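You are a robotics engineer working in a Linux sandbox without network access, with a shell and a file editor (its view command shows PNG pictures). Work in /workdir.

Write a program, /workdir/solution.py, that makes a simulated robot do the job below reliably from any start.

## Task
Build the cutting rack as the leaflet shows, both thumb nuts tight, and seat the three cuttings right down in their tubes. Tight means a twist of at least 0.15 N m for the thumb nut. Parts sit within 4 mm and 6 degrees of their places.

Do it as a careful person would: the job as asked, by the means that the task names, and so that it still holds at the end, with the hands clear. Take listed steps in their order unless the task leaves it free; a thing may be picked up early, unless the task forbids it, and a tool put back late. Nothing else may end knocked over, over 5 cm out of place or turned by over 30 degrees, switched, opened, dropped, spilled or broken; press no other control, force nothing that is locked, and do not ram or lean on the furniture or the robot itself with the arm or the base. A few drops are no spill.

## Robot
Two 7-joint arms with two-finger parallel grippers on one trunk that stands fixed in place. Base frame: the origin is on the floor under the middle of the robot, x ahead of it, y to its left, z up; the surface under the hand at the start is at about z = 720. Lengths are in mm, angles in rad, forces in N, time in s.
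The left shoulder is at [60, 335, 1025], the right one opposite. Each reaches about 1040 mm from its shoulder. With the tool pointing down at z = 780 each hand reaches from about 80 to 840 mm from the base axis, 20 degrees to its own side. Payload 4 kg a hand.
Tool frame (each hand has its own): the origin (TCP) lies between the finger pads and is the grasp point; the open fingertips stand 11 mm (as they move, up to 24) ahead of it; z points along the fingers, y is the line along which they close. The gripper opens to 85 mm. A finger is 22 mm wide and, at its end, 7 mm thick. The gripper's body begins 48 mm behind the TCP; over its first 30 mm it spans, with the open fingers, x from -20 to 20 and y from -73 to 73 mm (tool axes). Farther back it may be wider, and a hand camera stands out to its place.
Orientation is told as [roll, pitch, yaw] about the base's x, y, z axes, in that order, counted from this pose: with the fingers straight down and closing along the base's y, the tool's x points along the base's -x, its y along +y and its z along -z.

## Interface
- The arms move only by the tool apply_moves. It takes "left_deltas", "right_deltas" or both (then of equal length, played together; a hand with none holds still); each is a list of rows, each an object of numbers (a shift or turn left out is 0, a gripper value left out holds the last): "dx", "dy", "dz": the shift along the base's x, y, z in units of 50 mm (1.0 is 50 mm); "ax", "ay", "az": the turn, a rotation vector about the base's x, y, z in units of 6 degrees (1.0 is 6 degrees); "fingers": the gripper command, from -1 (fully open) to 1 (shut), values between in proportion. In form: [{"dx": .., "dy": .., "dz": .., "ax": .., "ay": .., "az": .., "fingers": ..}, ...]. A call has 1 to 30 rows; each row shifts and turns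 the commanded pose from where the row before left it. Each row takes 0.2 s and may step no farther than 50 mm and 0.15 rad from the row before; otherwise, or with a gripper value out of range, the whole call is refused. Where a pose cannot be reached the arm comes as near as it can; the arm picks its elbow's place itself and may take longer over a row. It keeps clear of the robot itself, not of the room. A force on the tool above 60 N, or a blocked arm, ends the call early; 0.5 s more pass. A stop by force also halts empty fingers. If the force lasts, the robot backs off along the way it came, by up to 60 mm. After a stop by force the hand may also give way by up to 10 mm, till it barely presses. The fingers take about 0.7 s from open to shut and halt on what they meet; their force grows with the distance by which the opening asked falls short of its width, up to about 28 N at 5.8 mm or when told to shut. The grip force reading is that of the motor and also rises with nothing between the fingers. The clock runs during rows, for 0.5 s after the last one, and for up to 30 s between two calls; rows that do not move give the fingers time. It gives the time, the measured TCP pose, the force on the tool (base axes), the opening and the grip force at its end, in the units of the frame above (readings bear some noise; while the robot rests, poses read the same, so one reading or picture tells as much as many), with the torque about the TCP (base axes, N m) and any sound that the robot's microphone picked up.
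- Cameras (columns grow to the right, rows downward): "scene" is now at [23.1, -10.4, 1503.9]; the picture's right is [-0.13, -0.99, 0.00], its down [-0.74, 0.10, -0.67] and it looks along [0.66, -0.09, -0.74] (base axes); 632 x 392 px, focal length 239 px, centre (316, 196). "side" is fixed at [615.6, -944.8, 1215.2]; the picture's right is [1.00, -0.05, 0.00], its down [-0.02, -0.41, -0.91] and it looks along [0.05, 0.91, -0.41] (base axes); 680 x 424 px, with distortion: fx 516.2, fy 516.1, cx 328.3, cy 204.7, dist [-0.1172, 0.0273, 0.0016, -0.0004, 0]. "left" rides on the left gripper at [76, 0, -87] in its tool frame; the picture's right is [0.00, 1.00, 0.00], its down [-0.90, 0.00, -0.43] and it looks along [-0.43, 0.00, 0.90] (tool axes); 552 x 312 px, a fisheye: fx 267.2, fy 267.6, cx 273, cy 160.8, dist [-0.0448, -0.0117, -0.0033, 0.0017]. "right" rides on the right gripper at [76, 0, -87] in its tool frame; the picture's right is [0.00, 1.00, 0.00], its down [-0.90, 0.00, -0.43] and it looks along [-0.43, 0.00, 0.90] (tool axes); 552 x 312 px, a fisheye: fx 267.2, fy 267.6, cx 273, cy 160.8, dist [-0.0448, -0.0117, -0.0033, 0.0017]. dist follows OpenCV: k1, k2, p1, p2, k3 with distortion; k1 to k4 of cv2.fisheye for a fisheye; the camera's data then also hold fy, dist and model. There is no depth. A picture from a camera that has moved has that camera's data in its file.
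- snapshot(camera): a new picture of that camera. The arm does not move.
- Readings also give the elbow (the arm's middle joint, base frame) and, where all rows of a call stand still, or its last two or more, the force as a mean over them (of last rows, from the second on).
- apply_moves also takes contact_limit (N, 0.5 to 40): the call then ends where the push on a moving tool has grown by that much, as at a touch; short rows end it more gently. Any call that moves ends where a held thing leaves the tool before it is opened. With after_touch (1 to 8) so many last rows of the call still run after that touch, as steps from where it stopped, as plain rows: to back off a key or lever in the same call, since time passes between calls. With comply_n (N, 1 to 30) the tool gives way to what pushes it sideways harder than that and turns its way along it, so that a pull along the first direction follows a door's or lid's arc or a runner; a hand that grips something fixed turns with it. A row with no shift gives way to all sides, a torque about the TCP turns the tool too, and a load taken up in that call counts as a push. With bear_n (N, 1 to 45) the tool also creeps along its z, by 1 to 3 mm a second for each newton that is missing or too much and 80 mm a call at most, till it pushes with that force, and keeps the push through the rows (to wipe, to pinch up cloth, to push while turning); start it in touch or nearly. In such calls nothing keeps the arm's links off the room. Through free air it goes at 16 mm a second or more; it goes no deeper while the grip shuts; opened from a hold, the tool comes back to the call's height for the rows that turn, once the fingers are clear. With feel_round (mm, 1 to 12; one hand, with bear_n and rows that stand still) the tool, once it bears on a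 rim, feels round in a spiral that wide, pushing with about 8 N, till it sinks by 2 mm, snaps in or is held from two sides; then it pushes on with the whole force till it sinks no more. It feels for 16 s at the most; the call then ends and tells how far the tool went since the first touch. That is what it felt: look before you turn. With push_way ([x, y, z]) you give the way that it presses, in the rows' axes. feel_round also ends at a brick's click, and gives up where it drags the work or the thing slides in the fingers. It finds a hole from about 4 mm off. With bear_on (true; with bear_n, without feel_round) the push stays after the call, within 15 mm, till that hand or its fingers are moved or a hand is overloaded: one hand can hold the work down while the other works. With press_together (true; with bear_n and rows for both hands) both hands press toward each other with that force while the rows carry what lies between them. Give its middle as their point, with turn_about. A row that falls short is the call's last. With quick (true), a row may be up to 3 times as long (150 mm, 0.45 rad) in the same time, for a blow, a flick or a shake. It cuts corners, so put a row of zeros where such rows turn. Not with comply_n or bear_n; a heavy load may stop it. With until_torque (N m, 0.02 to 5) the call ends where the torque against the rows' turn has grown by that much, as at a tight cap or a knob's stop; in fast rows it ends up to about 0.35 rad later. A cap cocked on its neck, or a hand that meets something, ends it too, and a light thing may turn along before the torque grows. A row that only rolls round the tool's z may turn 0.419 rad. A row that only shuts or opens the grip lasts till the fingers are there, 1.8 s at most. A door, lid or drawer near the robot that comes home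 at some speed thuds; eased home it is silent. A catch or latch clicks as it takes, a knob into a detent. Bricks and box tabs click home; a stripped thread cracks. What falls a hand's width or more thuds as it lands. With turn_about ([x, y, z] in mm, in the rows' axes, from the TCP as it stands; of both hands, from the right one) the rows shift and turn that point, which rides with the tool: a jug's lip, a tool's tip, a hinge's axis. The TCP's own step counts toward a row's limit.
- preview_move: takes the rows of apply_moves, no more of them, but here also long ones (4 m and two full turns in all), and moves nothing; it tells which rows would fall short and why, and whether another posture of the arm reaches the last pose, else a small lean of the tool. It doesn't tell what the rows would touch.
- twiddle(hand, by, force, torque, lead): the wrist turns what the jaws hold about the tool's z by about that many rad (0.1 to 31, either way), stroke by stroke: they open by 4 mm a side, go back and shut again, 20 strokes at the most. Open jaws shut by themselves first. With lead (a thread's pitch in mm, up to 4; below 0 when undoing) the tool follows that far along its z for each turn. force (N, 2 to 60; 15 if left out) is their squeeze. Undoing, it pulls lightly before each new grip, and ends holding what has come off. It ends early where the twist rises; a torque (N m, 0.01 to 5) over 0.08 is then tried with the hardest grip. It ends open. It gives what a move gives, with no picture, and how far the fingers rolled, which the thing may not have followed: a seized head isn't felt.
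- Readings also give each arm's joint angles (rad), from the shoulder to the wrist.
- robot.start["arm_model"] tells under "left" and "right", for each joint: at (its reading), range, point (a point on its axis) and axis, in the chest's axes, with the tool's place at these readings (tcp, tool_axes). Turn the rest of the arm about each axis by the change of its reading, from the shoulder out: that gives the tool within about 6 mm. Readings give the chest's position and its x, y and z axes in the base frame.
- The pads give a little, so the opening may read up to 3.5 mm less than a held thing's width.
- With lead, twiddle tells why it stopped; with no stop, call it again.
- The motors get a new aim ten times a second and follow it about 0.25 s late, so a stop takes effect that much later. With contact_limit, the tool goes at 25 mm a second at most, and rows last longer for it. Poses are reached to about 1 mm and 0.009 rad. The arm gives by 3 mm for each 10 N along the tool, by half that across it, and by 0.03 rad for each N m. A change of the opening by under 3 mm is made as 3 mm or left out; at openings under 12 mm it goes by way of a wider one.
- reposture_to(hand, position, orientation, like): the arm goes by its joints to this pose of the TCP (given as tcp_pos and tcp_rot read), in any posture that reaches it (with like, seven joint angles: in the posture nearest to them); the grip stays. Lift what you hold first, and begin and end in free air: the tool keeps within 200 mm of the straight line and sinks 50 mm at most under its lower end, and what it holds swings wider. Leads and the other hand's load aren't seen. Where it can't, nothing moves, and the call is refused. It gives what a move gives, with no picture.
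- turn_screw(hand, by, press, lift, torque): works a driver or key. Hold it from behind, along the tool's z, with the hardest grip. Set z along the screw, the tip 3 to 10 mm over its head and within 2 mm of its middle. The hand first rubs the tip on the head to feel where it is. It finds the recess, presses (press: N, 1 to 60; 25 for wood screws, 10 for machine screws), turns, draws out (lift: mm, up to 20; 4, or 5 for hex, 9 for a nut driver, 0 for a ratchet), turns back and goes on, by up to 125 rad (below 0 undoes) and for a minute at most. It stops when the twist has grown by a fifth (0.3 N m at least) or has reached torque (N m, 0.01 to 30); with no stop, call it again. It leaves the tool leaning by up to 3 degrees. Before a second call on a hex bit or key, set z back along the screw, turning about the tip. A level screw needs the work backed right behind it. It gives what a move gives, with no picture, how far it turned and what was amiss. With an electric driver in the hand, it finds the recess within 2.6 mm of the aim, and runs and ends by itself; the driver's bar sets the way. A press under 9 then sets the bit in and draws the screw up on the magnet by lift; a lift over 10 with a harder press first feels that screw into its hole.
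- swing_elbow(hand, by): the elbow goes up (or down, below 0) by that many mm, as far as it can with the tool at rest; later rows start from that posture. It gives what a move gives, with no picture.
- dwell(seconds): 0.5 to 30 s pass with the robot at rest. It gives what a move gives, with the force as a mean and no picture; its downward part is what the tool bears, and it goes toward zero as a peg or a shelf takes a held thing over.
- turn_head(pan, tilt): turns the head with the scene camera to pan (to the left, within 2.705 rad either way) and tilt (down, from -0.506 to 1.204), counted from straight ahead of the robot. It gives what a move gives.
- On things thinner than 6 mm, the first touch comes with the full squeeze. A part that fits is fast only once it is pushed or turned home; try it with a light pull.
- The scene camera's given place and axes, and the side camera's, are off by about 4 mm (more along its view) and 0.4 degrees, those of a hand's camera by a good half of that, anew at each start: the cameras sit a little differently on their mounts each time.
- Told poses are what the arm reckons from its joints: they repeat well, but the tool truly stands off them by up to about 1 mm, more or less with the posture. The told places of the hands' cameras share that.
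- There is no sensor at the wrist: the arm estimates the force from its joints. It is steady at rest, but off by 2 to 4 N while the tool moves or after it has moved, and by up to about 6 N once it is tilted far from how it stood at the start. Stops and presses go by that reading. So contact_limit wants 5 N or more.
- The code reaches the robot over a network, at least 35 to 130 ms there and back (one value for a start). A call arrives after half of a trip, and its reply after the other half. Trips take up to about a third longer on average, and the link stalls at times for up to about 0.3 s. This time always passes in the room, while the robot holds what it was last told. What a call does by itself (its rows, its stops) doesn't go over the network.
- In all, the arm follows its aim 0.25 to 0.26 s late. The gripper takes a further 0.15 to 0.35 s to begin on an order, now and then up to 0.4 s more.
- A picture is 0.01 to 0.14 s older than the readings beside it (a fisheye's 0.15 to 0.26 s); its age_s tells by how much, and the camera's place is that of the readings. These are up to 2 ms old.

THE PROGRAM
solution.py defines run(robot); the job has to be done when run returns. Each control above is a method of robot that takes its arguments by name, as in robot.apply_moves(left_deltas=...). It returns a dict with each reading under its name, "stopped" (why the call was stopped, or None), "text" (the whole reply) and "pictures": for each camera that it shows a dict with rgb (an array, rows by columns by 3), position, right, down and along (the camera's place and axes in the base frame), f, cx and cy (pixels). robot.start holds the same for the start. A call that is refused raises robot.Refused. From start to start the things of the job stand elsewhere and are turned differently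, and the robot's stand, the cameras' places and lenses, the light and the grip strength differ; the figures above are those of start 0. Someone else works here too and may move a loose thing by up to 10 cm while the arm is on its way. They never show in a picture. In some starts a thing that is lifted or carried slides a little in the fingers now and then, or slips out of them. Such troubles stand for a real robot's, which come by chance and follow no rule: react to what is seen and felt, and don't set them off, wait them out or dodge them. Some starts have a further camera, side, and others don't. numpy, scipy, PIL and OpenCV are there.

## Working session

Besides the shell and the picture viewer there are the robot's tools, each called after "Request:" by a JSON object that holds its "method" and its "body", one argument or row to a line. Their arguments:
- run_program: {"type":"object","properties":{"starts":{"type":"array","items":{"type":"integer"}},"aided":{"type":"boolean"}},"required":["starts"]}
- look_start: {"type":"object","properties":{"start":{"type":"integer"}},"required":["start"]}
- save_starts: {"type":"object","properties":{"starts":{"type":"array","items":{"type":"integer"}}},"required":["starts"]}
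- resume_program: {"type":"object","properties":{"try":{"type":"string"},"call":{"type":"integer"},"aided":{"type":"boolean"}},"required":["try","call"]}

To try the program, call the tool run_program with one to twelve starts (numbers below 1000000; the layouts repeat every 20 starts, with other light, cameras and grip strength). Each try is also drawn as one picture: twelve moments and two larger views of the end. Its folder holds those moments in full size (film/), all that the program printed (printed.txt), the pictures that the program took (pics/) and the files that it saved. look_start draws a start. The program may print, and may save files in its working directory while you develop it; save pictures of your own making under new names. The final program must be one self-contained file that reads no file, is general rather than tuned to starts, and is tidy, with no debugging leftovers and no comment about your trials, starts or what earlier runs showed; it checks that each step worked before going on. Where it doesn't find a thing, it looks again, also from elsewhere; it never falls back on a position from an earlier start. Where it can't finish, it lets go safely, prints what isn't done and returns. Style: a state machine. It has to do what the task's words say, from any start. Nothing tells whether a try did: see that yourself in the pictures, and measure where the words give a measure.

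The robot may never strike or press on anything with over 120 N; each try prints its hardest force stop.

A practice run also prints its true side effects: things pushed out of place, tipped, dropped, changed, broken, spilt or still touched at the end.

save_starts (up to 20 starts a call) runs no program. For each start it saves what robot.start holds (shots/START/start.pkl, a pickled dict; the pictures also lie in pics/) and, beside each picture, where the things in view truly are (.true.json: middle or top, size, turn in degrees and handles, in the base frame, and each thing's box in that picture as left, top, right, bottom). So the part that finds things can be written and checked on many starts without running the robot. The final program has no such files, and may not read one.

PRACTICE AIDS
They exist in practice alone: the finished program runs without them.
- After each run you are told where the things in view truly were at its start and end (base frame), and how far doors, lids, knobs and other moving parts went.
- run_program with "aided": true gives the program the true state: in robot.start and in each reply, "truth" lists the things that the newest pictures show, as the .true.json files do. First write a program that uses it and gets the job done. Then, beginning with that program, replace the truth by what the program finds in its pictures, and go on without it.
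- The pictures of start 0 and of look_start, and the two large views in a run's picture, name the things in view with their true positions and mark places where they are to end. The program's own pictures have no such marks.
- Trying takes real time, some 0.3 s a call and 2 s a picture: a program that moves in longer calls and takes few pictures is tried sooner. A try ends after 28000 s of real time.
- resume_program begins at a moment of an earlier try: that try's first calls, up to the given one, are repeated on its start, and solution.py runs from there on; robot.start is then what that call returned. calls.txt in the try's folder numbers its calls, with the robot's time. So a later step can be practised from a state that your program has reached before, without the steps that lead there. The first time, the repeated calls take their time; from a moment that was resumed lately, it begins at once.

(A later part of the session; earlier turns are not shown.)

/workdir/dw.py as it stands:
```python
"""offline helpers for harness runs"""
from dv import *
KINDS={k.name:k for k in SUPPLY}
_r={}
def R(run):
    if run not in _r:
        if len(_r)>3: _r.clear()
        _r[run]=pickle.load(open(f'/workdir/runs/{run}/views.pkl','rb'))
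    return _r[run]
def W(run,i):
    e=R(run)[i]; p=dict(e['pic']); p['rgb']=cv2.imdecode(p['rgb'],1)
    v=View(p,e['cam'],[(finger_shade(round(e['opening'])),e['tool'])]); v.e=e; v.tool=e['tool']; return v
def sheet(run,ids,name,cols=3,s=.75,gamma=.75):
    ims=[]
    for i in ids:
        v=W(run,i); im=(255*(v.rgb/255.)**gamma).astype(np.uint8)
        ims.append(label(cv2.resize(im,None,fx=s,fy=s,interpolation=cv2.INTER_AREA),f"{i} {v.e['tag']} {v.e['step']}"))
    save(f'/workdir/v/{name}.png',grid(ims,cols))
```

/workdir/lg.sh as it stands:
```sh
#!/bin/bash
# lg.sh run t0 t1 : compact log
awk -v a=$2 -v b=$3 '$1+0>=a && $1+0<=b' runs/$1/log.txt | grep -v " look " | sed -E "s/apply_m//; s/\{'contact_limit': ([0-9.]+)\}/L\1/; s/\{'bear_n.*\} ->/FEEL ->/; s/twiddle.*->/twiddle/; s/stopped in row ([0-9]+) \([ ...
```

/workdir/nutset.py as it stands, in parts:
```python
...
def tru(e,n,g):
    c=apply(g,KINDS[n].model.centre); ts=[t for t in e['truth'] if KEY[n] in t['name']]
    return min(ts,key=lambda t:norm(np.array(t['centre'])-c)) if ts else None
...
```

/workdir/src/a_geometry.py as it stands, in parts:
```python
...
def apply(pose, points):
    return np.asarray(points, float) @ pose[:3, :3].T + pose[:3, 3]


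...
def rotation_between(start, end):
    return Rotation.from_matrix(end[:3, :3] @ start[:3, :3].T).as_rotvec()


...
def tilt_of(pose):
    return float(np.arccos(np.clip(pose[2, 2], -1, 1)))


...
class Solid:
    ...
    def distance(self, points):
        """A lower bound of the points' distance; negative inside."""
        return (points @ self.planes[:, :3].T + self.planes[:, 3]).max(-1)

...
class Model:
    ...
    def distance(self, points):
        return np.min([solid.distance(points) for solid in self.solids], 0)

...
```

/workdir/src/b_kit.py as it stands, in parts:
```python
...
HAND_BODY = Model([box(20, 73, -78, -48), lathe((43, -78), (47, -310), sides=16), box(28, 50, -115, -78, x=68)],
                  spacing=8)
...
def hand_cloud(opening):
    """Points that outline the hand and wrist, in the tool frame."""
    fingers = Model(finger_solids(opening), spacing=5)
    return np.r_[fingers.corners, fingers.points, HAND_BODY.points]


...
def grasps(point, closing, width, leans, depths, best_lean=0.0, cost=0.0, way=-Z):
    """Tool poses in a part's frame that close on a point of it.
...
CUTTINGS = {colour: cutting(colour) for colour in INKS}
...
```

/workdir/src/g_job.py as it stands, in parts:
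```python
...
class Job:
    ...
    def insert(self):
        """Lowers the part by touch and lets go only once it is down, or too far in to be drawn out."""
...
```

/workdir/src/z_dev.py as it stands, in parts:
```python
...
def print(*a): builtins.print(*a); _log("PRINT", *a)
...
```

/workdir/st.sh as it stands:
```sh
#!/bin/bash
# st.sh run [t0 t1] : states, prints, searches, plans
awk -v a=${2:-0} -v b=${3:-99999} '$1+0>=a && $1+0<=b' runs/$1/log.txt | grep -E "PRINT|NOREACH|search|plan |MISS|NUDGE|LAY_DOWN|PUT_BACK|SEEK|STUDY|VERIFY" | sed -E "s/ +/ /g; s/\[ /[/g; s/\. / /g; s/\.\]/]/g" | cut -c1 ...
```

```bash
cd /workdir && W=250 ./st.sh 044_start130 | grep -vE "SEEK|STUDY|NUDGE|VERIFY" | sed -n 10,50p | sed -E 's/ err \[[^]]*\]//; s/; 0\.[0-2][0-9] \[[^]]*\] t[0-9]+//g' | cut -c1-170; grep -A6 NUDGE runs/044_start130/log.txt | grep -E "L7|contact_limit|bear_n" | cut -c1-150 | head -12
```

```text
 92.2 PRINT right upright: dropped by the harness
 109.2 search upright 4 35.6s 0.72 [798 -1 764] t99 TRUE [798.0, -1.0, 763.0] yaw -91.0 tilt 98
 140.5 search upright 4 37.7s 0.81 [798 -1 763] t98 TRUE [798.0, -1.0, 763.0] yaw -91.0 tilt 98
 171.2 PRINT right upright: there is no room to take hold of the part
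 194.7 search upright 4 46.4s 0.71 [799 -1 764] t98 TRUE [799.0, -1.0, 763.0] yaw -91.0 tilt 98
 240.0 search upright 4 18.2s 0.81 [799 0 763] t98 TRUE [799.0, -1.0, 763.0] yaw -91.0 tilt 98
 270.0 PRINT right upright: there is no room to take hold of the part
 298.4 search upright 4 51.3s 0.69 [799 -1 763] t98 TRUE [799.0, -1.0, 763.0] yaw -91.0 tilt 98
 344.9 search upright 4 23.4s 0.81 [799 0 763] t98 TRUE [799.0, -1.0, 763.0] yaw -91.0 tilt 98
 375.7 PRINT right upright: there is no room to take hold of the part
 396.2 search upright 4 19.7s 0.71 [800 -1 764] t98 TRUE [799.0, -1.0, 763.0] yaw -91.0 tilt 98
 432.9 search upright 4 52.8s 0.82 [799 -1 763] t98 TRUE [799.0, -1.0, 763.0] yaw -91.0 tilt 98
 464.5 PRINT right upright: there is no room to take hold of the part
 488.2 search upright 4 33.3s 0.72 [799 -1 764] t98 TRUE [799.0, -1.0, 763.0] yaw -92.0 tilt 98
 532.4 search upright 4 26.3s 0.78 [799 0 763] t98 TRUE [799.0, -1.0, 763.0] yaw -92.0 tilt 98
 564.0 PRINT right upright: there is no room to take hold of the part
 592.3 search upright 4 23.6s 0.69 [799 -1 764] t97 TRUE [799.0, -1.0, 763.0] yaw -92.0 tilt 98
 634.3 search upright 4 17.6s 0.80 [799 -1 763] t98 TRUE [799.0, -1.0, 763.0] yaw -92.0 tilt 98
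 664.0 PRINT right upright: there is no room to take hold of the part
 683.8 search upright 4 39.3s 0.70 [799 -1 765] t99 TRUE [799.0, -1.0, 763.0] yaw -92.0 tilt 98
 721.0 search upright 4 20.4s 0.79 [799 -1 763] t98 TRUE [799.0, -1.0, 763.0] yaw -92.0 tilt 98
 750.9 PRINT right upright: there is no room to take hold of the part
 774.5 search upright 4 25.4s 0.72 [799 -1 764] t98 TRUE [799.0, -1.0, 763.0] yaw -92.0 tilt 98
 815.6 search upright 4 34.0s 0.80 [799 -1 763] t98 TRUE [799.0, -1.0, 763.0] yaw -92.0 tilt 98
 847.1 PRINT right upright: there is no room to take hold of the part
 875.5 search upright 4 29.4s 0.67 [799 -1 764] t97 TRUE [799.0, -1.0, 763.0] yaw -92.0 tilt 98
 923.3 search upright 4 18.5s 0.81 [799 -1 763] t98 TRUE [799.0, -1.0, 763.0] yaw -92.0 tilt 98
 953.9 PRINT right upright: there is no room to take hold of the part
 973.9 search upright 4 24.5s 0.72 [799 -2 764] t98 TRUE [799.0, -1.0, 763.0] yaw -92.0 tilt 98
1012.3 search upright 4 31.7s 0.80 [799 -1 763] t98 TRUE [799.0, -1.0, 763.0] yaw -92.0 tilt 98
1043.1 PRINT right upright: there is no room to take hold of the part
1066.9 search upright 4 39.4s 0.70 [799 -1 764] t98 TRUE [799.0, -1.0, 763.0] yaw -92.0 tilt 98
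1113.4 search upright 4 26.2s 0.77 [798 -1 763] t98 TRUE [799.0, -1.0, 763.0] yaw -92.0 tilt 98
1143.4 PRINT right upright: there is no room to take hold of the part
1150.3 PRINT Not done: right upright, left upright, rail, right thumb nut, left thumb nut, left tube, middle tube, right tube, green cutting, pink cutting, yellow cutting
 167.4     r apply_m 13 {'contact_limit': 7} -> [780.3  -4.6 824.6] f[ 39  19 -90] y-2.35 j[ 0.2  1.1 -0.6  0.9  0.7  0.8  0. ] e[ 433 -255 1205] w0.0
 169.8     r apply_m 9 {'bear_n': 7} -> [796.6 -34.2 804.1] f[ 39  19 -90] y-2.35 j[ 0.2  1.2 -0.6  0.9  0.7  0.8  0.1] e[ 442 -274 1191] w0.0 F [-0.4
 266.3     r apply_m 13 {'contact_limit': 7} -> [781.5  -4.9 824.6] f[ 39  20 -90] y-2.36 j[ 0.2  1.1 -0.5  0.9  0.6  0.8  0.1] e[ 428 -246 1211] w0.0
 268.6     r apply_m 9 {'bear_n': 7} -> [796.8 -34.5 803.4] f[ 39  20 -90] y-2.36 j[ 0.2  1.2 -0.5  0.9  0.6  0.7  0.1] e[ 438 -264 1197] w0.0 F [0.4,
 372.0     r apply_m 14 {'contact_limit': 7} -> [781.9  -4.2 824.4] f[ 40  19 -90] y-2.35 j[ 0.2  1.1 -0.5  0.9  0.6  0.8  0.1] e[ 427 -244 1213] w0.0
 374.3     r apply_m 9 {'bear_n': 7} -> [795.6 -35.1 808.9] f[ 39  20 -90] y-2.36 j[ 0.2  1.1 -0.5  0.9  0.6  0.7  0.1] e[ 436 -265 1202] w0.0 F [0.3,
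 460.7     r apply_m 13 {'contact_limit': 7} -> [782.   -5.1 824.4] f[ 38  20 -90] y-2.36 j[ 0.2  1.1 -0.5  0.9  0.6  0.8  0.1] e[ 429 -246 1210] w0.0
 463.1     r apply_m 9 {'bear_n': 7} -> [795.2 -36.  807.4] f[ 38  20 -90] y-2.36 j[ 0.2  1.1 -0.5  0.9  0.6  0.7  0.1] e[ 437 -266 1201] w0.0 F [0.0,
 560.3     r apply_m 13 {'contact_limit': 7} -> [781.7  -4.7 824.4] f[ 39  19 -90] y-2.36 j[ 0.2  1.1 -0.5  0.9  0.6  0.8  0.1] e[ 427 -245 1212] w0.0
 562.7     r apply_m 9 {'bear_n': 7} -> [796.8 -35.  806.4] f[ 39  19 -90] y-2.36 j[ 0.2  1.1 -0.5  0.9  0.6  0.7  0.1] e[ 437 -264 1200] w0.0 F [-0.4
 660.2     r apply_m 14 {'contact_limit': 7} -> [780.8  -4.9 824.5] f[ 40  20 -90] y-2.35 j[ 0.2  1.1 -0.5  0.9  0.6  0.8  0.1] e[ 429 -252 1212] w0.0
 662.6     r apply_m 9 {'bear_n': 7} -> [796.4 -36.1 805.3] f[ 39  19 -90] y-2.36 j[ 0.2  1.2 -0.5  0.9  0.6  0.8  0.1] e[ 439 -268 1198] w0.0 F [-0.2
```

```bash
cd /workdir && W=250 ./st.sh 044_start141 | grep -vE "SEEK|STUDY|NUDGE|VERIFY" | sed -n 12,62p | sed -E 's/ err \[[^]]*\]//; s/; 0\.[0-2][0-9] \[[^]]*\] t[0-9]+//g; s/ruled out.*//' | cut -c1-150; cat /tmp/q1.py | head -30; python3 /tmp/q1.py 044_start141 "upright,rail" | cut -c1-150 | head -40
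```

```text
 145.9 search upright 4 25.6s 0.78 [716 -120 797] t0 TRUE [716.0, -120.0, 797.0] yaw -88.0 tilt 0
 145.9 plan right 0.08 [710.6 -120 814.7] [48 2 -88] [713 -165.2 799.4] [48 -0 -88] w 14 goal [718.7 -165.2 750 ] 
 186.7 MISS [-0.1 -0.3 -3.3] [0 0 0]
 192.7 plan left 0.10 [697.8 235.8 793.4] [48 -0 -88] [713.2 14.8 799.4] [48 -0 -88] w 14 goal [718.9 14.8 750 ] 
 217.2 MISS [-0.5 -0.2 -3.2] [-0.1 -0.2 0.5]
 224.2 plan right 2.33 [844.6 -99.9 762.8] [29 10 -95] [713.8 -99.9 829.1] [29 10 -95] w 42.5 goal [718.8 -75.2 808 ] 
 243.4 PRINT rail: dropped by the harness
 262.6 search rail 4 58.1s 0.69 [776 -74 746] t30 TRUE [776.0, -74.0, 747.0] yaw -90.0 tilt 31
 309.0 search rail 4 26.6s 0.71 [776 -74 747] t31 TRUE [776.0, -74.0, 747.0] yaw -90.0 tilt 31
 335.3 MISS [0.6 -0.3 4 ] [0.2 0.3 0 ]
 340.6 PRINT rail: there is no room to take hold of the part
 363.9 search rail 4 52.6s 0.67 [780 -75 741] t14 TRUE [780.0, -75.0, 742.0] yaw -90.0 tilt 14
 409.8 search rail 4 21.8s 0.67 [779 -75 742] t14 TRUE [780.0, -75.0, 742.0] yaw -90.0 tilt 14
 444.0 MISS [-0.4 0 -3.1] [-0 0 -0]
 444.0 PRINT rail: there is no room to take hold of the part
 472.5 search rail 4 43.0s 0.80 [797 -47 735] t0; 0.48 [763 -91 743] t51 TRUE [795.0, -48.0, 737.0] yaw -92.0 tilt 0
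 519.5 search rail 4 22.5s 0.61 [796 -48 737] t0 TRUE [795.0, -48.0, 737.0] yaw -92.0 tilt 0
 550.3 plan left 3.73 [797.9 57.4 758.7] [6 -57 -82] [615.8 64.1 759 ] [8 -56 -82] w 42.5 goal [618 -41 732] 
 563.0 LAY_DOWN rail
 578.8 plan right 1.11 [617.5 -44.7 755.1] [-0 20 -98] [718.8 -78.5 829.6] [0 20 -98] w 42.5 goal [718.8 -75.2 808 ] 
 601.5 PRINT rail: the part does not sit in its place
 621.0 search rack 1 6.8s 0.48 [719 -75 778] t1; 0.32 [594 -595 781] t4 TRUE [717.0, -76.0, 742.0] yaw -90.0 tilt 0
 621.0 search rail 4 41.9s 0.53 [719 -75 788] t18 TRUE [718.0, -75.0, 789.0] yaw -90.0 tilt 18
 665.8 search rail 4 34.8s 0.49 [718 -75 789] t18 TRUE [718.0, -75.0, 789.0] yaw -90.0 tilt 18
 665.8 plan right 0.50 [716.8 -74.6 801.9] [11 -2 -99] [717 -79.4 825.1] [11 30 -95] w 42.5 goal [718.3 -75.5 807.9] 
 703.2 PRINT rail: the part does not go in
 712.3 PRINT rail: the part does not go in
 719.5 search rack 1 4.0s 0.40 [717 -76 780] t1; 0.36 [607 -602 780] t2 TRUE [717.0, -76.0, 742.0] yaw -90.0 tilt 0
 736.7 PRINT rail: the part does not sit in its place
 756.8 search rack 1 8.2s 0.49 [719 -76 779] t1; 0.32 [594 -595 782] t4 TRUE [717.0, -76.0, 742.0] yaw -90.0 tilt 0
 756.8 search rail 4 24.2s 0.53 [718 -75 789] t18 TRUE [718.0, -75.0, 789.0] yaw -90.0 tilt 18
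 801.6 search rail 4 22.3s 0.50 [718 -75 789] t18 TRUE [718.0, -75.0, 789.0] yaw -90.0 tilt 18
 801.6 plan right 0.50 [716.6 -74.5 801.9] [11 -1 -99] [716.8 -79.6 825.4] [11 30 -95] w 42.5 goal [718.2 -75.8 808.1] 
 839.9 PRINT rail: the part does not go in
 839.9 PUT_BACK rail
 839.9 LAY_DOWN rail
 848.9 MISS [-1.4 0.2 -2.9] [-0.5 0 -0 ]
 848.9 plan right 0.65 [619.5 -48.2 799.5] [6 -13 -99] [718.2 -80.9 825 ] [0 39 -92] w 42.5 goal [718.2 -75.8 808.1] 
 850.7 PRINT rail: the part is not where it was seen
 869.5 search rail 4 27.1s 0.72 [622 -63 736] t1 TRUE [622.0, -63.0, 737.0] yaw -90.0 tilt 0
 912.5 search rail 4 21.4s 0.72 [622 -63 737] t1 TRUE [622.0, -63.0, 737.0] yaw -90.0 tilt 0
 912.5 plan right 1.49 [621.8 -64.6 755.1] [1 10 -100] [718.2 -77.7 831.4] [0 10 -100] w 42.5 goal [718.2 -75.8 808.1] 
 957.4 PRINT rail: the part does not sit in its place
 957.4 plan right 0.54 [718.2 -75.2 804.2] [2 12 -99] [716.9 -80.9 824.9] [10 39 -92] w 42.5 goal [718.2 -75.8 808.1] 
 969.7 PRINT rail: the part does not go in
 969.7 PUT_BACK rail
 969.7 LAY_DOWN rail
 984.9 PRINT Not done: rail, right thumb nut, left thumb nut, left tube, middle tube, right tube, green cutting, pink cutting, yellow cutting.
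import sys,pickle,numpy as np
r=pickle.load(open(f'/workdir/runs/{sys.argv[1]}/views.pkl','rb')); last=None
for i,e in enumerate(r):
    ts=[(t['name'][-7:],t['centre'],t['tilt']) for t in e['truth'] or [] if any(k in t['name'] for k in sys.argv[2].split(',')) and abs(t['centre'][0]-718)<25 and -200<t['centre'][1]<50]
    d={ (n,round(c[1]/60)):(c,tl) for n,c,tl in ts}
    last=last or {}
    for k,(c,tl) in d.items():
        if k not in last or np.abs(np.subtract(c,last[k])).max()>1.5: print(i,round(e['t']),e['tag'],e['step'],k[0],c,tl); last[k]=c
7 88 seek right upright upright [716.0, -120.0, 797.0] 0
14 177 align right upright upright [709.0, -165.0, 858.0] 1
15 179 align right upright upright [708.0, -166.0, 819.0] 0
16 183 insert right upright upright [719.0, -166.0, 783.0] 0
19 207 align left upright upright [718.0, 15.0, 860.0] 1
20 209 align left upright upright [719.0, 14.0, 821.0] 1
21 214 insert left upright upright [717.0, 14.0, 783.0] 0
47 598 insert rail be rail [718.0, -76.0, 813.0] 2
48 602 verify rail upright [718.0, -163.0, 784.0] 5
48 602 verify rail be rail [718.0, -75.0, 789.0] 18
56 702 insert rail upright [717.0, -165.0, 784.0] 1
56 702 insert rail be rail [719.0, -76.0, 812.0] 11
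63 737 verify rail upright [718.0, -163.0, 784.0] 5
63 737 verify rail be rail [718.0, -75.0, 789.0] 18
71 838 insert rail upright [717.0, -165.0, 784.0] 1
71 838 insert rail be rail [718.0, -76.0, 811.0] 13
81 954 insert rail be rail [719.0, -76.0, 813.0] 1
82 957 verify rail upright [718.0, -163.0, 784.0] 5
82 957 verify rail be rail [719.0, -75.0, 789.0] 18
84 968 insert rail upright [717.0, -166.0, 784.0] 0
84 968 insert rail be rail [718.0, -76.0, 811.0] 14
```

```bash
cd /workdir && W=215 ./lg.sh 044_start141 578 602 | cut -c1-200; python3 - <<'E'
from dw import *
r=R('044_start141'); last={}
for i,e in enumerate(r[:50]):
    for t in e['truth'] or []:
        if 'upright' in t['name'] and t['centre'][1]>-100:
            k=tuple(np.round(np.array(t['centre'])/5))
            if k not in last: print(i,e['t'],e['tag'],t['centre'],t['tilt']); last[k]=1
E
cat /tmp/rr2_*.txt | wc -l
```

```text
 578.8 l repostu 0 {'position': [450.0, 390.0, 1000.0], 'orientation': [0.0, 0.0, 2.6]} -> [450.2 390.2 999.9] f[0 0 -100] y2.60 j[-0.8 0.4 -1. 1.7 0.4 1.2 0.3] e[162 458 1413] w70.1 F [0.5, -4.4, -2.
 578.8 plan right 1.11 [617.5 -44.7 755.1] [-0. 20. -98.] [718.8 -78.5 829.6] [0. 20. -98.] w 42.5 goal [718.8 -75.2 808. ] ruled out [0, 0]
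 578.8 APPROACH rail
 580.0 r 1 -> [450.1 -389.8 1000.1] f[-1 0 -100] y-2.60 j[-0.8 0.4 -1. 1.7 0.4 1.2 0.3] e[163 -458 1412] w71.0 F [0.7, 0.6, -0.5] 
 584.8 r 21 -> [617.4 -53.5 798.2] f[0 19 -98] y-1.58 j[-0. 1.1 -0.9 1.2 0.8 1.1 0.7] e[439 -350 1206] w71.0 F [-0.2, -0.5, -1.8] 
 584.8 fit rail 0.84 [616.7 -41.9 732.3] moved [-0.8 -0.5 -1.2] [0.3 0. 0. ] tilt 0.3 TRUE [617.0, -42.0, 737.0] err [-0.3 0.1 0.3] yaw -90.0 tilt 0
 584.8 fit rail 0.84 [616.7 -41.9 732.3] moved [-0.8 -0.5 -1.2] [0.3 0. 0. ] tilt 0.3 TRUE [617.0, -42.0, 737.0] err [-0.3 0.1 0.3] yaw -90.0 tilt 0
 584.8 PICK rail
 585.9 r 2 -> [616.6 -51.5 788.8] f[0 19 -98] y-1.58 j[-0. 1.1 -0.9 1.2 0.8 1.1 0.7] e[441 -348 1202] w71.0 F [-0.7, -0.5, -1.1] 
 589.0 r 13 L7.0 -> [616.8 -45.8 754.2] f[-1 20 -98] y-1.57 j[-0. 1.2 -0.9 1.2 0.8 1. 0.7] e[450 -342 1183] w71.0 F [0.3, -0.6, -1.2] 
 590.9 r 1 -> [616.9 -45.5 756.2] f[0 20 -98] y-1.57 j[-0. 1.2 -0.9 1.2 0.8 1. 0.7] e[449 -342 1184] w41.9 F [0.5, 0.0, 0.9] 
 590.9 ALIGN rail
 593.1 r 8 -> [644.4 -78.9 868.3] f[0 20 -98] y-1.58 j[-0.1 1.1 -1. 1.1 0.7 1.2 0.8] e[427 -361 1228] w41.9 F [0.7, -0.2, -1.7] 
 593.1 fit rail 0.81 [644.3 -75. 844.2] moved [-0.1 0.5 -2.5] [-0.2 0.6 -0.1] tilt 0.7 TRUE [644.0, -75.0, 849.0] err [0.3 -0. 0.2] yaw -90.0 tilt 0
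 593.1 fit rail 0.81 [644.3 -75. 844.2] moved [-0.1 0.5 -2.5] [-0.2 0.7 -0.1] tilt 0.8 TRUE [644.0, -75.0, 849.0] err [0.3 -0. 0.2] yaw -90.0 tilt 0
 593.1 fit rack 0.59 [718.4 -76.5 751. ] moved [-0.4 -1.3 0.9] [-0. -0. -0.2] tilt 0.1 
 593.1 fit upright 0.59 [718. -166.6 751. ] moved [-0. -0.1 0. ] [0. -0. 0.] tilt 0.0 TRUE [718.0, -166.0, 783.0] err [0. -0.6 -0.5] yaw -90.0 tilt 0
 593.1 fit upright 0.20 [718. 13.5 750.9] moved [-0.8 -0. -0. ] [-0. -0.1 -0.2] tilt 0.1 TRUE [718.0, -166.0, 783.0] err [-0. 179.6 -0.6] yaw -90.0 tilt 0
 595.3 r 6 -> [717.2 -80.9 863.4] f[1 20 -98] y-1.57 j[0.1 1.2 -1. 0.7 0.7 1.4 1. ] e[453 -318 1175] w41.9 F [0.2, -0.7, -1.3] 
 595.3 INSERT rail
 598.5 r 13 L15.0 -> [718.1 -79.7 832. ] f[1 19 -98] y-1.58 j[0. 1.2 -1. 0.7 0.7 1.4 1. ] e[457 -319 1163] w41.9 F [0.2, -1.2, 2.9] 
 598.5 fit rail 0.72 [718.3 -76. 808.1] moved [-0. -0. 0.2] [-0.8 -0.2 0. ] tilt 1.4 TRUE [718.0, -76.0, 813.0] err [0.3 0.1 0.1] yaw -90.0 tilt 2
 598.5 fit rail 0.72 [718.3 -76. 808.1] moved [0. -0. 0.2] [-0.8 -0.3 0. ] tilt 1.4 TRUE [718.0, -76.0, 813.0] err [0.3 0.1 0.1] yaw -90.0 tilt 2
 600.0 r 1 -> [717.9 -79.8 830.1] f[1 20 -98] y-1.58 j[0. 1.2 -1. 0.7 0.7 1.3 1. ] e[458 -322 1163] w70.7 F [0.2, -0.9, -1.4] 
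 601.5 r 5 -> [716.5 -89. 874.7] f[1 20 -98] y-1.58 j[0. 1.2 -1. 0.7 0.7 1.4 1. ] e[449 -324 1184] w70.7 F [0.0, -0.1, -1.2] 
 601.5 VERIFY rail
 601.5 fit rack 0.62 [717.2 -71.2 752.3] moved [-1.6 4. 2.3] [0. 0. 0.2] tilt 0.0 
 601.5 fit rail 0.39 [715. -70.9 809.9] moved [-2.2 0.3 -0.4] [-2.4 -1.4 1.5] tilt 2.8 TRUE [718.0, -75.0, 789.0] err [-3.1 4.3 25.9] yaw -90.0 tilt 18
 601.5 fit rail 0.41 [716.2 -72.6 800.1] moved [-1. -1.4 -10.2] [-7.9 -1.1 0.9] tilt 8.0 TRUE [718.0, -75.0, 789.0] err [-1.9 3. 16.1] yaw -90.0 tilt 18
 601.5 fit rail 0.39 [720.4 -75.3 810.8] moved [2.1 0.7 2.7] [2. 0.4 -1.7] tilt 0.6 TRUE [718.0, -75.0, 789.0] err [2.4 -0.4 26.8] yaw -90.0 tilt 18
 601.5 fit rail 0.41 [715.1 -69.3 809. ] moved [-3.2 6.7 1. ] [-2.7 -1.8 2. ] tilt 4.6 TRUE [718.0, -75.0, 789.0] err [-3.1 6. 25. ] yaw -90.0 tilt 18
 601.5 PRINT rail: the part does not sit in its place
 601.5 SEEK rail
0 0.0 get_ready [703.0, 235.0, 777.0] 0
0 0.0 get_ready [703.0, 160.0, 777.0] 0
19 207.3 align [718.0, 15.0, 860.0] 1
20 209.3 align [719.0, 14.0, 821.0] 1
21 213.6 insert [717.0, 14.0, 783.0] 0
37 450.6 seek [848.0, -89.0, 744.0] 97
45 584.8 approach [862.0, -87.0, 739.0] 90
3
```

```bash
cd /workdir && W=150 ./lg.sh 044_start141 409 450 | cut -c1-150; grep -h -A1 "NUDGE" runs/04[0-4]_start*/log.txt | grep -E "apply_m 1 " | grep -oE " w[0-9.]+ " | sort | uniq -c | sort -k1 -n -r | head
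```

```text
 409.8 r 9 -> [750.1 15.1 810. ] f[56 0 -83] y-3.14 j[0.6 1. 0. 1.1 0.6 0.5 -1. ] e[359 -129 1242] w85.1 F [-0.8, 0.0, 0.7] 
 409.8 search rail 4 21.8s 0.67 [779 -75 742] t14; 0.15 [728 -100 793] t40; 0.13 [720 -77 760] t11 TRUE [780.0, -75.0, 742.0] err [-0.5 -0.1 -0.2] yaw
 409.8 PLAN_MOVE rail
 409.8 NUDGE rail
 433.9 r 1 -> [750. 15.1 810.3] f[56 0 -83] y-3.14 j[0.6 1. 0. 1.1 0.6 0.5 -1. ] e[359 -129 1242] w0.0 F [-0.7, -0.1, 0.8] 
 436.9 r 12 -> [774.3 -80.4 803.4] f[20 20 -96] y-2.36 j[0.1 1.2 -0.6 0.7 0.4 1. 0.3] e[449 -293 1180] w0.0 F [-0.1, -0.4, -1.0] 
 440.3 r 14 L7 -> [775.2 -80.8 768.8] f[20 19 -96] y-2.36 j[0.1 1.2 -0.5 0.8 0.5 1. 0.3] e[455 -291 1165] w0.0 F [0.9, -0.6, 2.7] 
 442.6 r 9 FEEL -> [795.4 -49.6 762.5] f[20 20 -96] y-2.36 j[0.2 1.3 -0.5 0.5 0.4 1.1 0.3] e[462 -254 1125] w0.0 F [-2.4, -1.7, 5.1] 
 444.0 r 4 -> [795. -49.6 799.4] f[20 20 -96] y-2.36 j[0.2 1.3 -0.5 0.5 0.4 1.2 0.4] e[457 -253 1141] w0.0 F [-0.1, -1.0, 0.0] 
 444.0 MISS [-0.4 0. -3.1] [-0. 0. -0.]
 444.0 PRINT rail: there is no room to take hold of the part
 444.0 SEEK rail
 445.5 r 1 -> [795.2 -49.8 799.8] f[20 20 -96] y-2.36 j[0.2 1.3 -0.5 0.5 0.4 1.2 0.4] e[457 -253 1141] w85.1 F [-0.1, -1.1, 0.0] 
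     60  w0.0 
      1  w23.7 
      1  w13.4 
```

```bash
cd /workdir && cat > /tmp/al.py <<'E'
import sys; sys.path.insert(0,'/workdir')
from nutset import *
for d in sorted(glob.glob('/workdir/runs/04[0134]*/views.pkl')+glob.glob('/workdir/runs/03[789]*/views.pkl')):
    run=d.split('/')[-2]; r=R(run)
    for i,e in enumerate(r[:-2]):
        if e['tag']=='align' and r[i-1]['tag']=='approach' and 'cutting' in e['step'] and r[i-1]['fits']:
            st=max(r[i-1]['fits'],key=lambda f:f[3])
            if tilt_of(st[2])<.5: continue
            fs=[f for f in e['fits'] if 'cutting' in f[0]]
            if not fs: continue
            n,g,p,sup,_=max(fs,key=lambda f:f[3]); t=tru(e,n,p)
            rot=np.degrees(rotation_between(g,p))@e['tool'][:3,:3]
            print(run[:3]+run[9:],i,n[:4],f"w{e['opening']} sup {sup:.2f} rot(tool)",np.round(rot),'shift',np.round((apply(p,6*Z)-apply(g,6*Z))@e['tool'][:3,:3]),'true tilt',t and t['tilt'],'fit',round(np.degrees(tilt_of(p))),'->',r[i+1]['tag'],r[i+2]['tag'],r[min(i+3,len(r)-1)]['tag'])
E
python3 /tmp/al.py; cat /tmp/rr2_*.txt | wc -l; python3 - <<'E'
from dw import *
k=CUTTINGS['green']
for lean in np.arange(0.8,1.7,.1):
    for z in (13,10,7):
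        g=grasps(z*Z,Y,25,[lean],[6.5])
        print(round(lean,2),z,[ (round(k.model.distance(apply(x.pose,HAND_BODY.points)).min(),1), round(k.model.distance(apply(x.pose,hand_cloud(34))).min(),1), round(k.model.distance(apply(x.pose,hand_cloud(25))).min(),1)) for x in g][0],end=' | ')
    print()
E
```

```text
04120 52 yell w25.0 sup 0.76 rot(tool) [ 0. -2. -1.] shift [3. 0. 0.] true tilt 2 fit 2 -> align insert verify
043121 77 gree w25.2 sup 0.78 rot(tool) [-0. -1.  4.] shift [-0. -0.  2.] true tilt 4 fit 4 -> align insert verify
043121 136 yell w24.3 sup 0.86 rot(tool) [-0. -4. -0.] shift [ 4. -0.  0.] true tilt 4 fit 4 -> align insert verify
043125 114 pink w24.8 sup 0.77 rot(tool) [ 0. -2. -2.] shift [ 0.  0. -0.] true tilt 3 fit 3 -> align insert verify
043127 131 pink w24.9 sup 0.78 rot(tool) [ 0. -1.  0.] shift [ 2. -0.  1.] true tilt 1 fit 1 -> insert verify inspect
044131 110 yell w24.9 sup 0.82 rot(tool) [  0. -10.  -2.] shift [ 6. -0. -1.] true tilt 10 fit 10 -> approach align align
044131 112 yell w26.7 sup 0.51 rot(tool) [-0. 28. -1.] shift [2. 1. 1.] true tilt 15 fit 28 -> align insert verify
044131 136 gree w24.9 sup 0.82 rot(tool) [-0.  0.  1.] shift [-1. -0.  0.] true tilt 2 fit 1 -> reorient reorient align
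044132 69 pink w25.2 sup 0.75 rot(tool) [ 0. -0. -2.] shift [-0.  0.  1.] true tilt 2 fit 2 -> insert verify approach
044133 81 gree w24.8 sup 0.82 rot(tool) [-0. -3.  2.] shift [ 1. -0. -0.] true tilt 4 fit 3 -> align insert verify
044133 94 pink w24.8 sup 0.76 rot(tool) [-0. -4.  0.] shift [-1. -0. -2.] true tilt 4 fit 4 -> align insert verify
044134 55 gree w24.8 sup 0.77 rot(tool) [ 0. -4. -1.] shift [ 2. -0. -1.] true tilt 4 fit 4 -> align insert verify
044137 158 pink w25.3 sup 0.73 rot(tool) [-0. -2.  2.] shift [ 1. -0.  1.] true tilt 3 fit 3 -> insert verify inspect
044138 84 gree w24.5 sup 0.77 rot(tool) [-0. -4. -0.] shift [ 0.  0. -1.] true tilt 3 fit 3 -> align insert verify
044138 112 pink w25.2 sup 0.72 rot(tool) [-0. -3.  2.] shift [ 0. -0.  0.] true tilt 3 fit 4 -> align insert verify
044138 130 yell w24.8 sup 0.79 rot(tool) [ 0. -4. -1.] shift [ 4. -0.  0.] true tilt 5 fit 5 -> align insert verify
044140 55 gree w24.8 sup 0.79 rot(tool) [ 0. -1. -1.] shift [ 1. -0.  1.] true tilt 1 fit 1 -> insert verify approach
12
0.8 13 (np.float64(36.2), np.float64(1.3), np.float64(-3.2)) | 0.8 10 (np.float64(33.9), np.float64(1.3), np.float64(-2.8)) | 0.8 7 (np.float64(31.6), np.float64(1.3), np.float64(-2.7)) | 
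0.9 13 (np.float64(37.2), np.float64(1.3), np.float64(-3.2)) | 0.9 10 (np.float64(34.9), np.float64(1.3), np.float64(-2.4)) | 0.9 7 (np.float64(32.6), np.float64(2.4), np.float64(-1.1)) | 
1.0 13 (np.float64(37.5), np.float64(1.3), np.float64(-2.9)) | 1.0 10 (np.float64(35.2), np.float64(1.3), np.float64(-1.9)) | 1.0 7 (np.float64(32.9), np.float64(2.9), np.float64(0.2)) | 
1.1 13 (np.float64(37.2), np.float64(1.3), np.float64(-2.2)) | 1.1 10 (np.float64(34.9), np.float64(2.1), np.float64(-0.6)) | 1.1 7 (np.float64(33.4), np.float64(3.9), np.float64(0.8)) | 
1.2 13 (np.float64(37.9), np.float64(1.3), np.float64(-2.0)) | 1.2 10 (np.float64(37.9), np.float64(3.1), np.float64(0.1)) | 1.2 7 (np.float64(37.9), np.float64(4.5), np.float64(0.6)) | 
1.3 13 (np.float64(41.9), np.float64(1.5), np.float64(-1.4)) | 1.3 10 (np.float64(41.9), np.float64(3.5), np.float64(0.5)) | 1.3 7 (np.float64(41.9), np.float64(4.5), np.float64(0.8)) | 
1.4 13 (np.float64(45.2), np.float64(2.4), np.float64(-0.6)) | 1.4 10 (np.float64(45.2), np.float64(4.4), np.float64(0.4)) | 1.4 7 (np.float64(45.2), np.float64(4.5), np.float64(1.0)) | 
1.5 13 (np.float64(48.0), np.float64(2.8), np.float64(-0.4)) | 1.5 10 (np.float64(48.0), np.float64(4.5), np.float64(0.6)) | 1.5 7 (np.float64(48.0), np.float64(4.5), np.float64(1.3)) | 
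1.6 13 (np.float64(50.1), np.float64(3.0), np.float64(-0.3)) | 1.6 10 (np.float64(50.1), np.float64(4.5), np.float64(0.9)) | 1.6 7 (np.float64(50.1), np.float64(4.5), np.float64(1.5)) | 
```

```bash
cd /workdir && for r in 133 139; do grep -B9 -A12 "tube: the part does not sit" runs/044_start$r/log.txt | grep -vE " look " | sed -E "s/ +/ /g; s/ j\[.*//" | cut -c1-175; echo; done; cat /tmp/rr2_*.txt
```

```text
 734.3 r apply_m 1 -> [ 715.5 -125.6 848.5] f[ 34 34 -87] y-2.35
 735.7 r apply_m 4 -> [ 699.5 -141.5 884.9] f[ 34 34 -87] y-2.35
 735.7 VERIFY right tube
 735.7 fit rack 0.64 [719.1 -74.6 752.2] moved [0.6 0.7 0.6] [0. 0.5 0.1] tilt 0.5 
 735.7 fit tube 0.84 [ 718.8 -120.7 750. ] moved [-0.4 -0.1 2.8] [ 0.1 -0.1 -0. ] tilt 0.4 TRUE [720.0, -122.0, 793.0] err [-0.8 1.2 3. ] yaw -44.0 tilt 0
 735.7 fit tube 0.85 [ 718.7 -120.7 750.8] moved [-0.5 -0.2 3.6] [ 0. -0. -0.] tilt 0.5 TRUE [720.0, -122.0, 793.0] err [-0.9 1.2 3.8] yaw -44.0 tilt 0
 735.7 fit tube 0.84 [ 718.6 -122.3 750.2] moved [-1.2 -0.6 2.3] [ 0.2 -0.3 0. ] tilt 1.1 TRUE [720.0, -122.0, 793.0] err [-1. 0.4 3.2] yaw -44.0 tilt 0
 735.7 fit tube 0.85 [ 718.2 -122.5 750.9] moved [-1.5 -0.8 3. ] [ 0. -0. -0.] tilt 1.3 TRUE [720.0, -122.0, 793.0] err [-1.1 0.3 3.9] yaw -44.0 tilt 0
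 735.7 PRINT right tube: the part does not sit in its place
 735.7 PLAN_MOVE right tube
 740.5 r apply_m 18 -> [ 449.9 -390.7 1000.3] f[ 0 0 -100] y-2.60
 741.4 r repostu 0 {'position': [450.0, -390.0, 1000.0], 'orientation': [0.0, 0.0, -2.6]} -> [ 450.3 -390.3 1000. ] f[ 0 0 -100] y-2.60
 741.4 plan left 0.05 [ 713. -116.9 851.1] [ 41. -25. -88.] [ 713.2 -115.9 847.5] [ 34. -34. -88.] w 24 goal [ 718.6 -121.3 746.6] ruled out [0, 0]
 741.4 APPROACH right tube
 743.2 l apply_m 1 -> [449.8 389.9 999.9] f[ 0 0 -100] y2.60
 749.1 l apply_m 26 -> [ 693.5 -104.6 889.5] f[ 41 -25 -88] y2.63
 749.1 fit tube 0.82 [ 718.6 -122.3 749.3] moved [-0. 0. -0.9] [0. 0. 0.2] tilt 1.1 TRUE [720.0, -122.0, 793.0] err [-1. 0.4 2.2] yaw -44.0 tilt 0
 749.1 fit tube 0.82 [ 718.6 -122.3 749.3] moved [-0. 0. -0.9] [0. 0. 0.2] tilt 1.1 TRUE [720.0, -122.0, 793.0] err [-1. 0.4 2.3] yaw -44.0 tilt 0
 749.1 PICK right tube
 750.2 l apply_m 2 -> [ 698.5 -107.9 881.4] f[ 41 -25 -88] y2.64

 314.1 MISS [ 0.1 -0.1 -6.4] [0.2 0.3 1.1]
 315.2 r apply_m 2 -> [692.4 -41.4 889.2] f[ 43 23 -87] y-2.63
 315.2 VERIFY left tube
 315.2 fit rack 0.60 [717.2 -74.1 752. ] moved [-0.6 0.3 -1.5] [-0.1 0.4 -0.1] tilt 0.4 
 315.2 fit tube 0.76 [716.5 -28. 749.6] moved [-0.8 0.1 2.7] [-0. -0.2 -0. ] tilt 0.2 TRUE [717.0, -29.0, 793.0] err [-0.4 1.1 2.6] yaw -76.0 tilt 1
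 315.2 fit tube 0.77 [716.2 -28.1 750.9] moved [-1. 0.1 4.1] [ 0. -0. -0.1] tilt 0.3 TRUE [717.0, -29.0, 793.0] err [-0.5 1. 3.9] yaw -76.0 tilt 1
 315.2 fit tube 0.77 [715.9 -28.4 749.9] moved [-2. -1.1 2. ] [ 0.2 -0.4 -0. ] tilt 0.7 TRUE [717.0, -29.0, 793.0] err [-0.7 0.9 2.9] yaw -76.0 tilt 1
 315.2 fit tube 0.77 [715.3 -28.8 751. ] moved [-2.6 -1.5 3.2] [ 0. -0.1 -0. ] tilt 1.1 TRUE [717.0, -29.0, 793.0] err [-1. 0.7 4. ] yaw -76.0 tilt 1
 315.2 PRINT left tube: the part does not sit in its place
 315.2 PLAN_MOVE left tube
 315.2 plan right 0.04 [710.2 -31.5 850.9] [ 41. 23. -88.] [711.3 -32.2 849.4] [ 42. 24. -88.] w 24 goal [717.9 -28.4 748.5] ruled out [0, 0]
 315.2 APPROACH left tube
 317.5 r apply_m 4 -> [691.2 -41.8 890.3] f[ 41 23 -88] y-2.64
 317.5 fit tube 0.77 [716. -28.5 750.4] moved [ 0.1 -0.1 0.4] [0. 0. 0.] tilt 0.7 TRUE [717.0, -29.0, 793.0] err [-0.5 0.8 3.3] yaw -76.0 tilt 1
 317.5 fit tube 0.77 [716. -28.5 750.4] moved [ 0.1 -0.1 0.4] [ 0. -0. 0.] tilt 0.7 TRUE [717.0, -29.0, 793.0] err [-0.5 0.8 3.3] yaw -76.0 tilt 1
 317.5 PICK left tube
 318.7 r apply_m 2 -> [696.9 -39.5 882.4] f[ 41 23 -88] y-2.64
 322.0 r apply_m 13 {'contact_limit': 7.0} -> [709.8 -31. 851.3] f[ 41 23 -88] y-2.63
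 323.4 r apply_m 1 -> [709.8 -31.2 851.4] f[ 41 23 -88] y-2.63
 323.4 INSERT left tube

04026 seek 70 yellow  good 0.36 bad 0.34 [ 729 -112  850] t24 top err 13 t52 17s
043120 seek 18 uprigh  good 0.71 bad 0.00 [694 190 751] t90 top err 1 t90 20s
043121 seek 82 pink c  good 0.44 bad 0.00 [ 668 -329  744] t80 top err 5 t82 16s
043121 seek 129 yellow  good 0.52 bad 0.00 [ 589 -214  742] t83 top err 3 t78 11s
043122 seek 72 pink c  good 0.53 bad 0.00 [ 657 -315  744] t85 top err 7 t84 15s
043122 seek 78 pink c  good 0.52 bad 0.00 [ 652 -292  744] t85 top err 7 t83 19s
043122 seek 85 pink c  good 0.58 bad 0.00 [ 649 -268  744] t84 top err 7 t83 25s
04026 study 73 yellow  good 0.36 bad 0.22 [ 729 -112  850] t24 top err 9 t47 17s
043120 study 21 uprigh  good 0.66 bad 0.00 [694 190 751] t90 top err 2 t89 19s
043121 study 85 pink c  good 0.50 bad 0.22 [ 668 -329  744] t80 top err 6 t80 16s
043121 study 132 yellow  good 0.52 bad 0.00 [ 589 -214  742] t83 top err 3 t83 14s
043122 study 75 pink c  good 0.43 bad 0.16 [ 657 -315  744] t85 top err 6 t85 15s
043122 study 82 pink c  good 0.44 bad 0.00 [ 652 -292  744] t85 top err 6 t85 17s
043122 study 89 pink c  good 0.47 bad 0.00 [ 649 -268  744] t84 top err 6 t83 20s
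043123 study 14 uprigh  good 0.76 bad 0.00 [800  89 758] t103 top err 2 t103 17s
```

```bash
cd /workdir && cat > /tmp/tv.py <<'E'
import sys; sys.path.insert(0,'/workdir')
from nutset import *
rows=[]
for d in sorted(glob.glob('/workdir/runs/04[0-4]*/views.pkl')+glob.glob('/workdir/runs/03[789]*/views.pkl')):
    run=d.split('/')[-2]; r=R(run)
    for i,e in enumerate(r):
        if e['tag']=='verify' and e['truth']:
            rk=[f for f in e['fits'] if f[0]=='rack']; fs=[f for f in e['fits'] if f[0]!='rack']
            if not fs or not rk: continue
            n,g,p,sup,_=max([(f[0],f[1],f[2],f[3]+(.08 if k%2==0 else 0),0) for k,f in enumerate(fs)],key=lambda f:f[3])
            t=tru(e,n,p)
            if t is None: continue
            rows.append((n.split()[-1],(p-fs[0][1])[2,3],t['centre'][2],run,i,sup))
for k,z in (('tube',793),('cutting',None),('upright',783),('rail',815)):
    a=[r for r in rows if r[0]==k and (z is None or abs(r[2]-z)<1.5)]
    print(k,len(a),np.percentile([r[1] for r in a],[0,1,5,50,95,99,100]))
    print('   not seated:',[(round(r[1],1),r[2],r[3][:3]+r[3][9:]) for r in rows if r[0]==k and z and abs(r[2]-z)>=1.5][:12])
E
python3 /tmp/tv.py
```

```text
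tube 100 [-0.55 -0.01  0.5   1.92  2.87  3.05  3.73]
   not seated: [(np.float64(5.0), 797.0, '042101')]
cutting 94 [-16.21 -13.17  -1.91   0.22   0.77  11.24  14.74]
   not seated: []
upright 80 [-2.63 -2.23 -2.08 -1.23  0.05  1.11  1.38]
   not seated: []
rail 36 [-1.08 -0.96 -0.34  0.84  1.39  1.5   1.54]
   not seated: [(np.float64(-0.4), 789.0, '044141'), (np.float64(2.9), 789.0, '044141'), (np.float64(-22.8), 789.0, '044141')]
```

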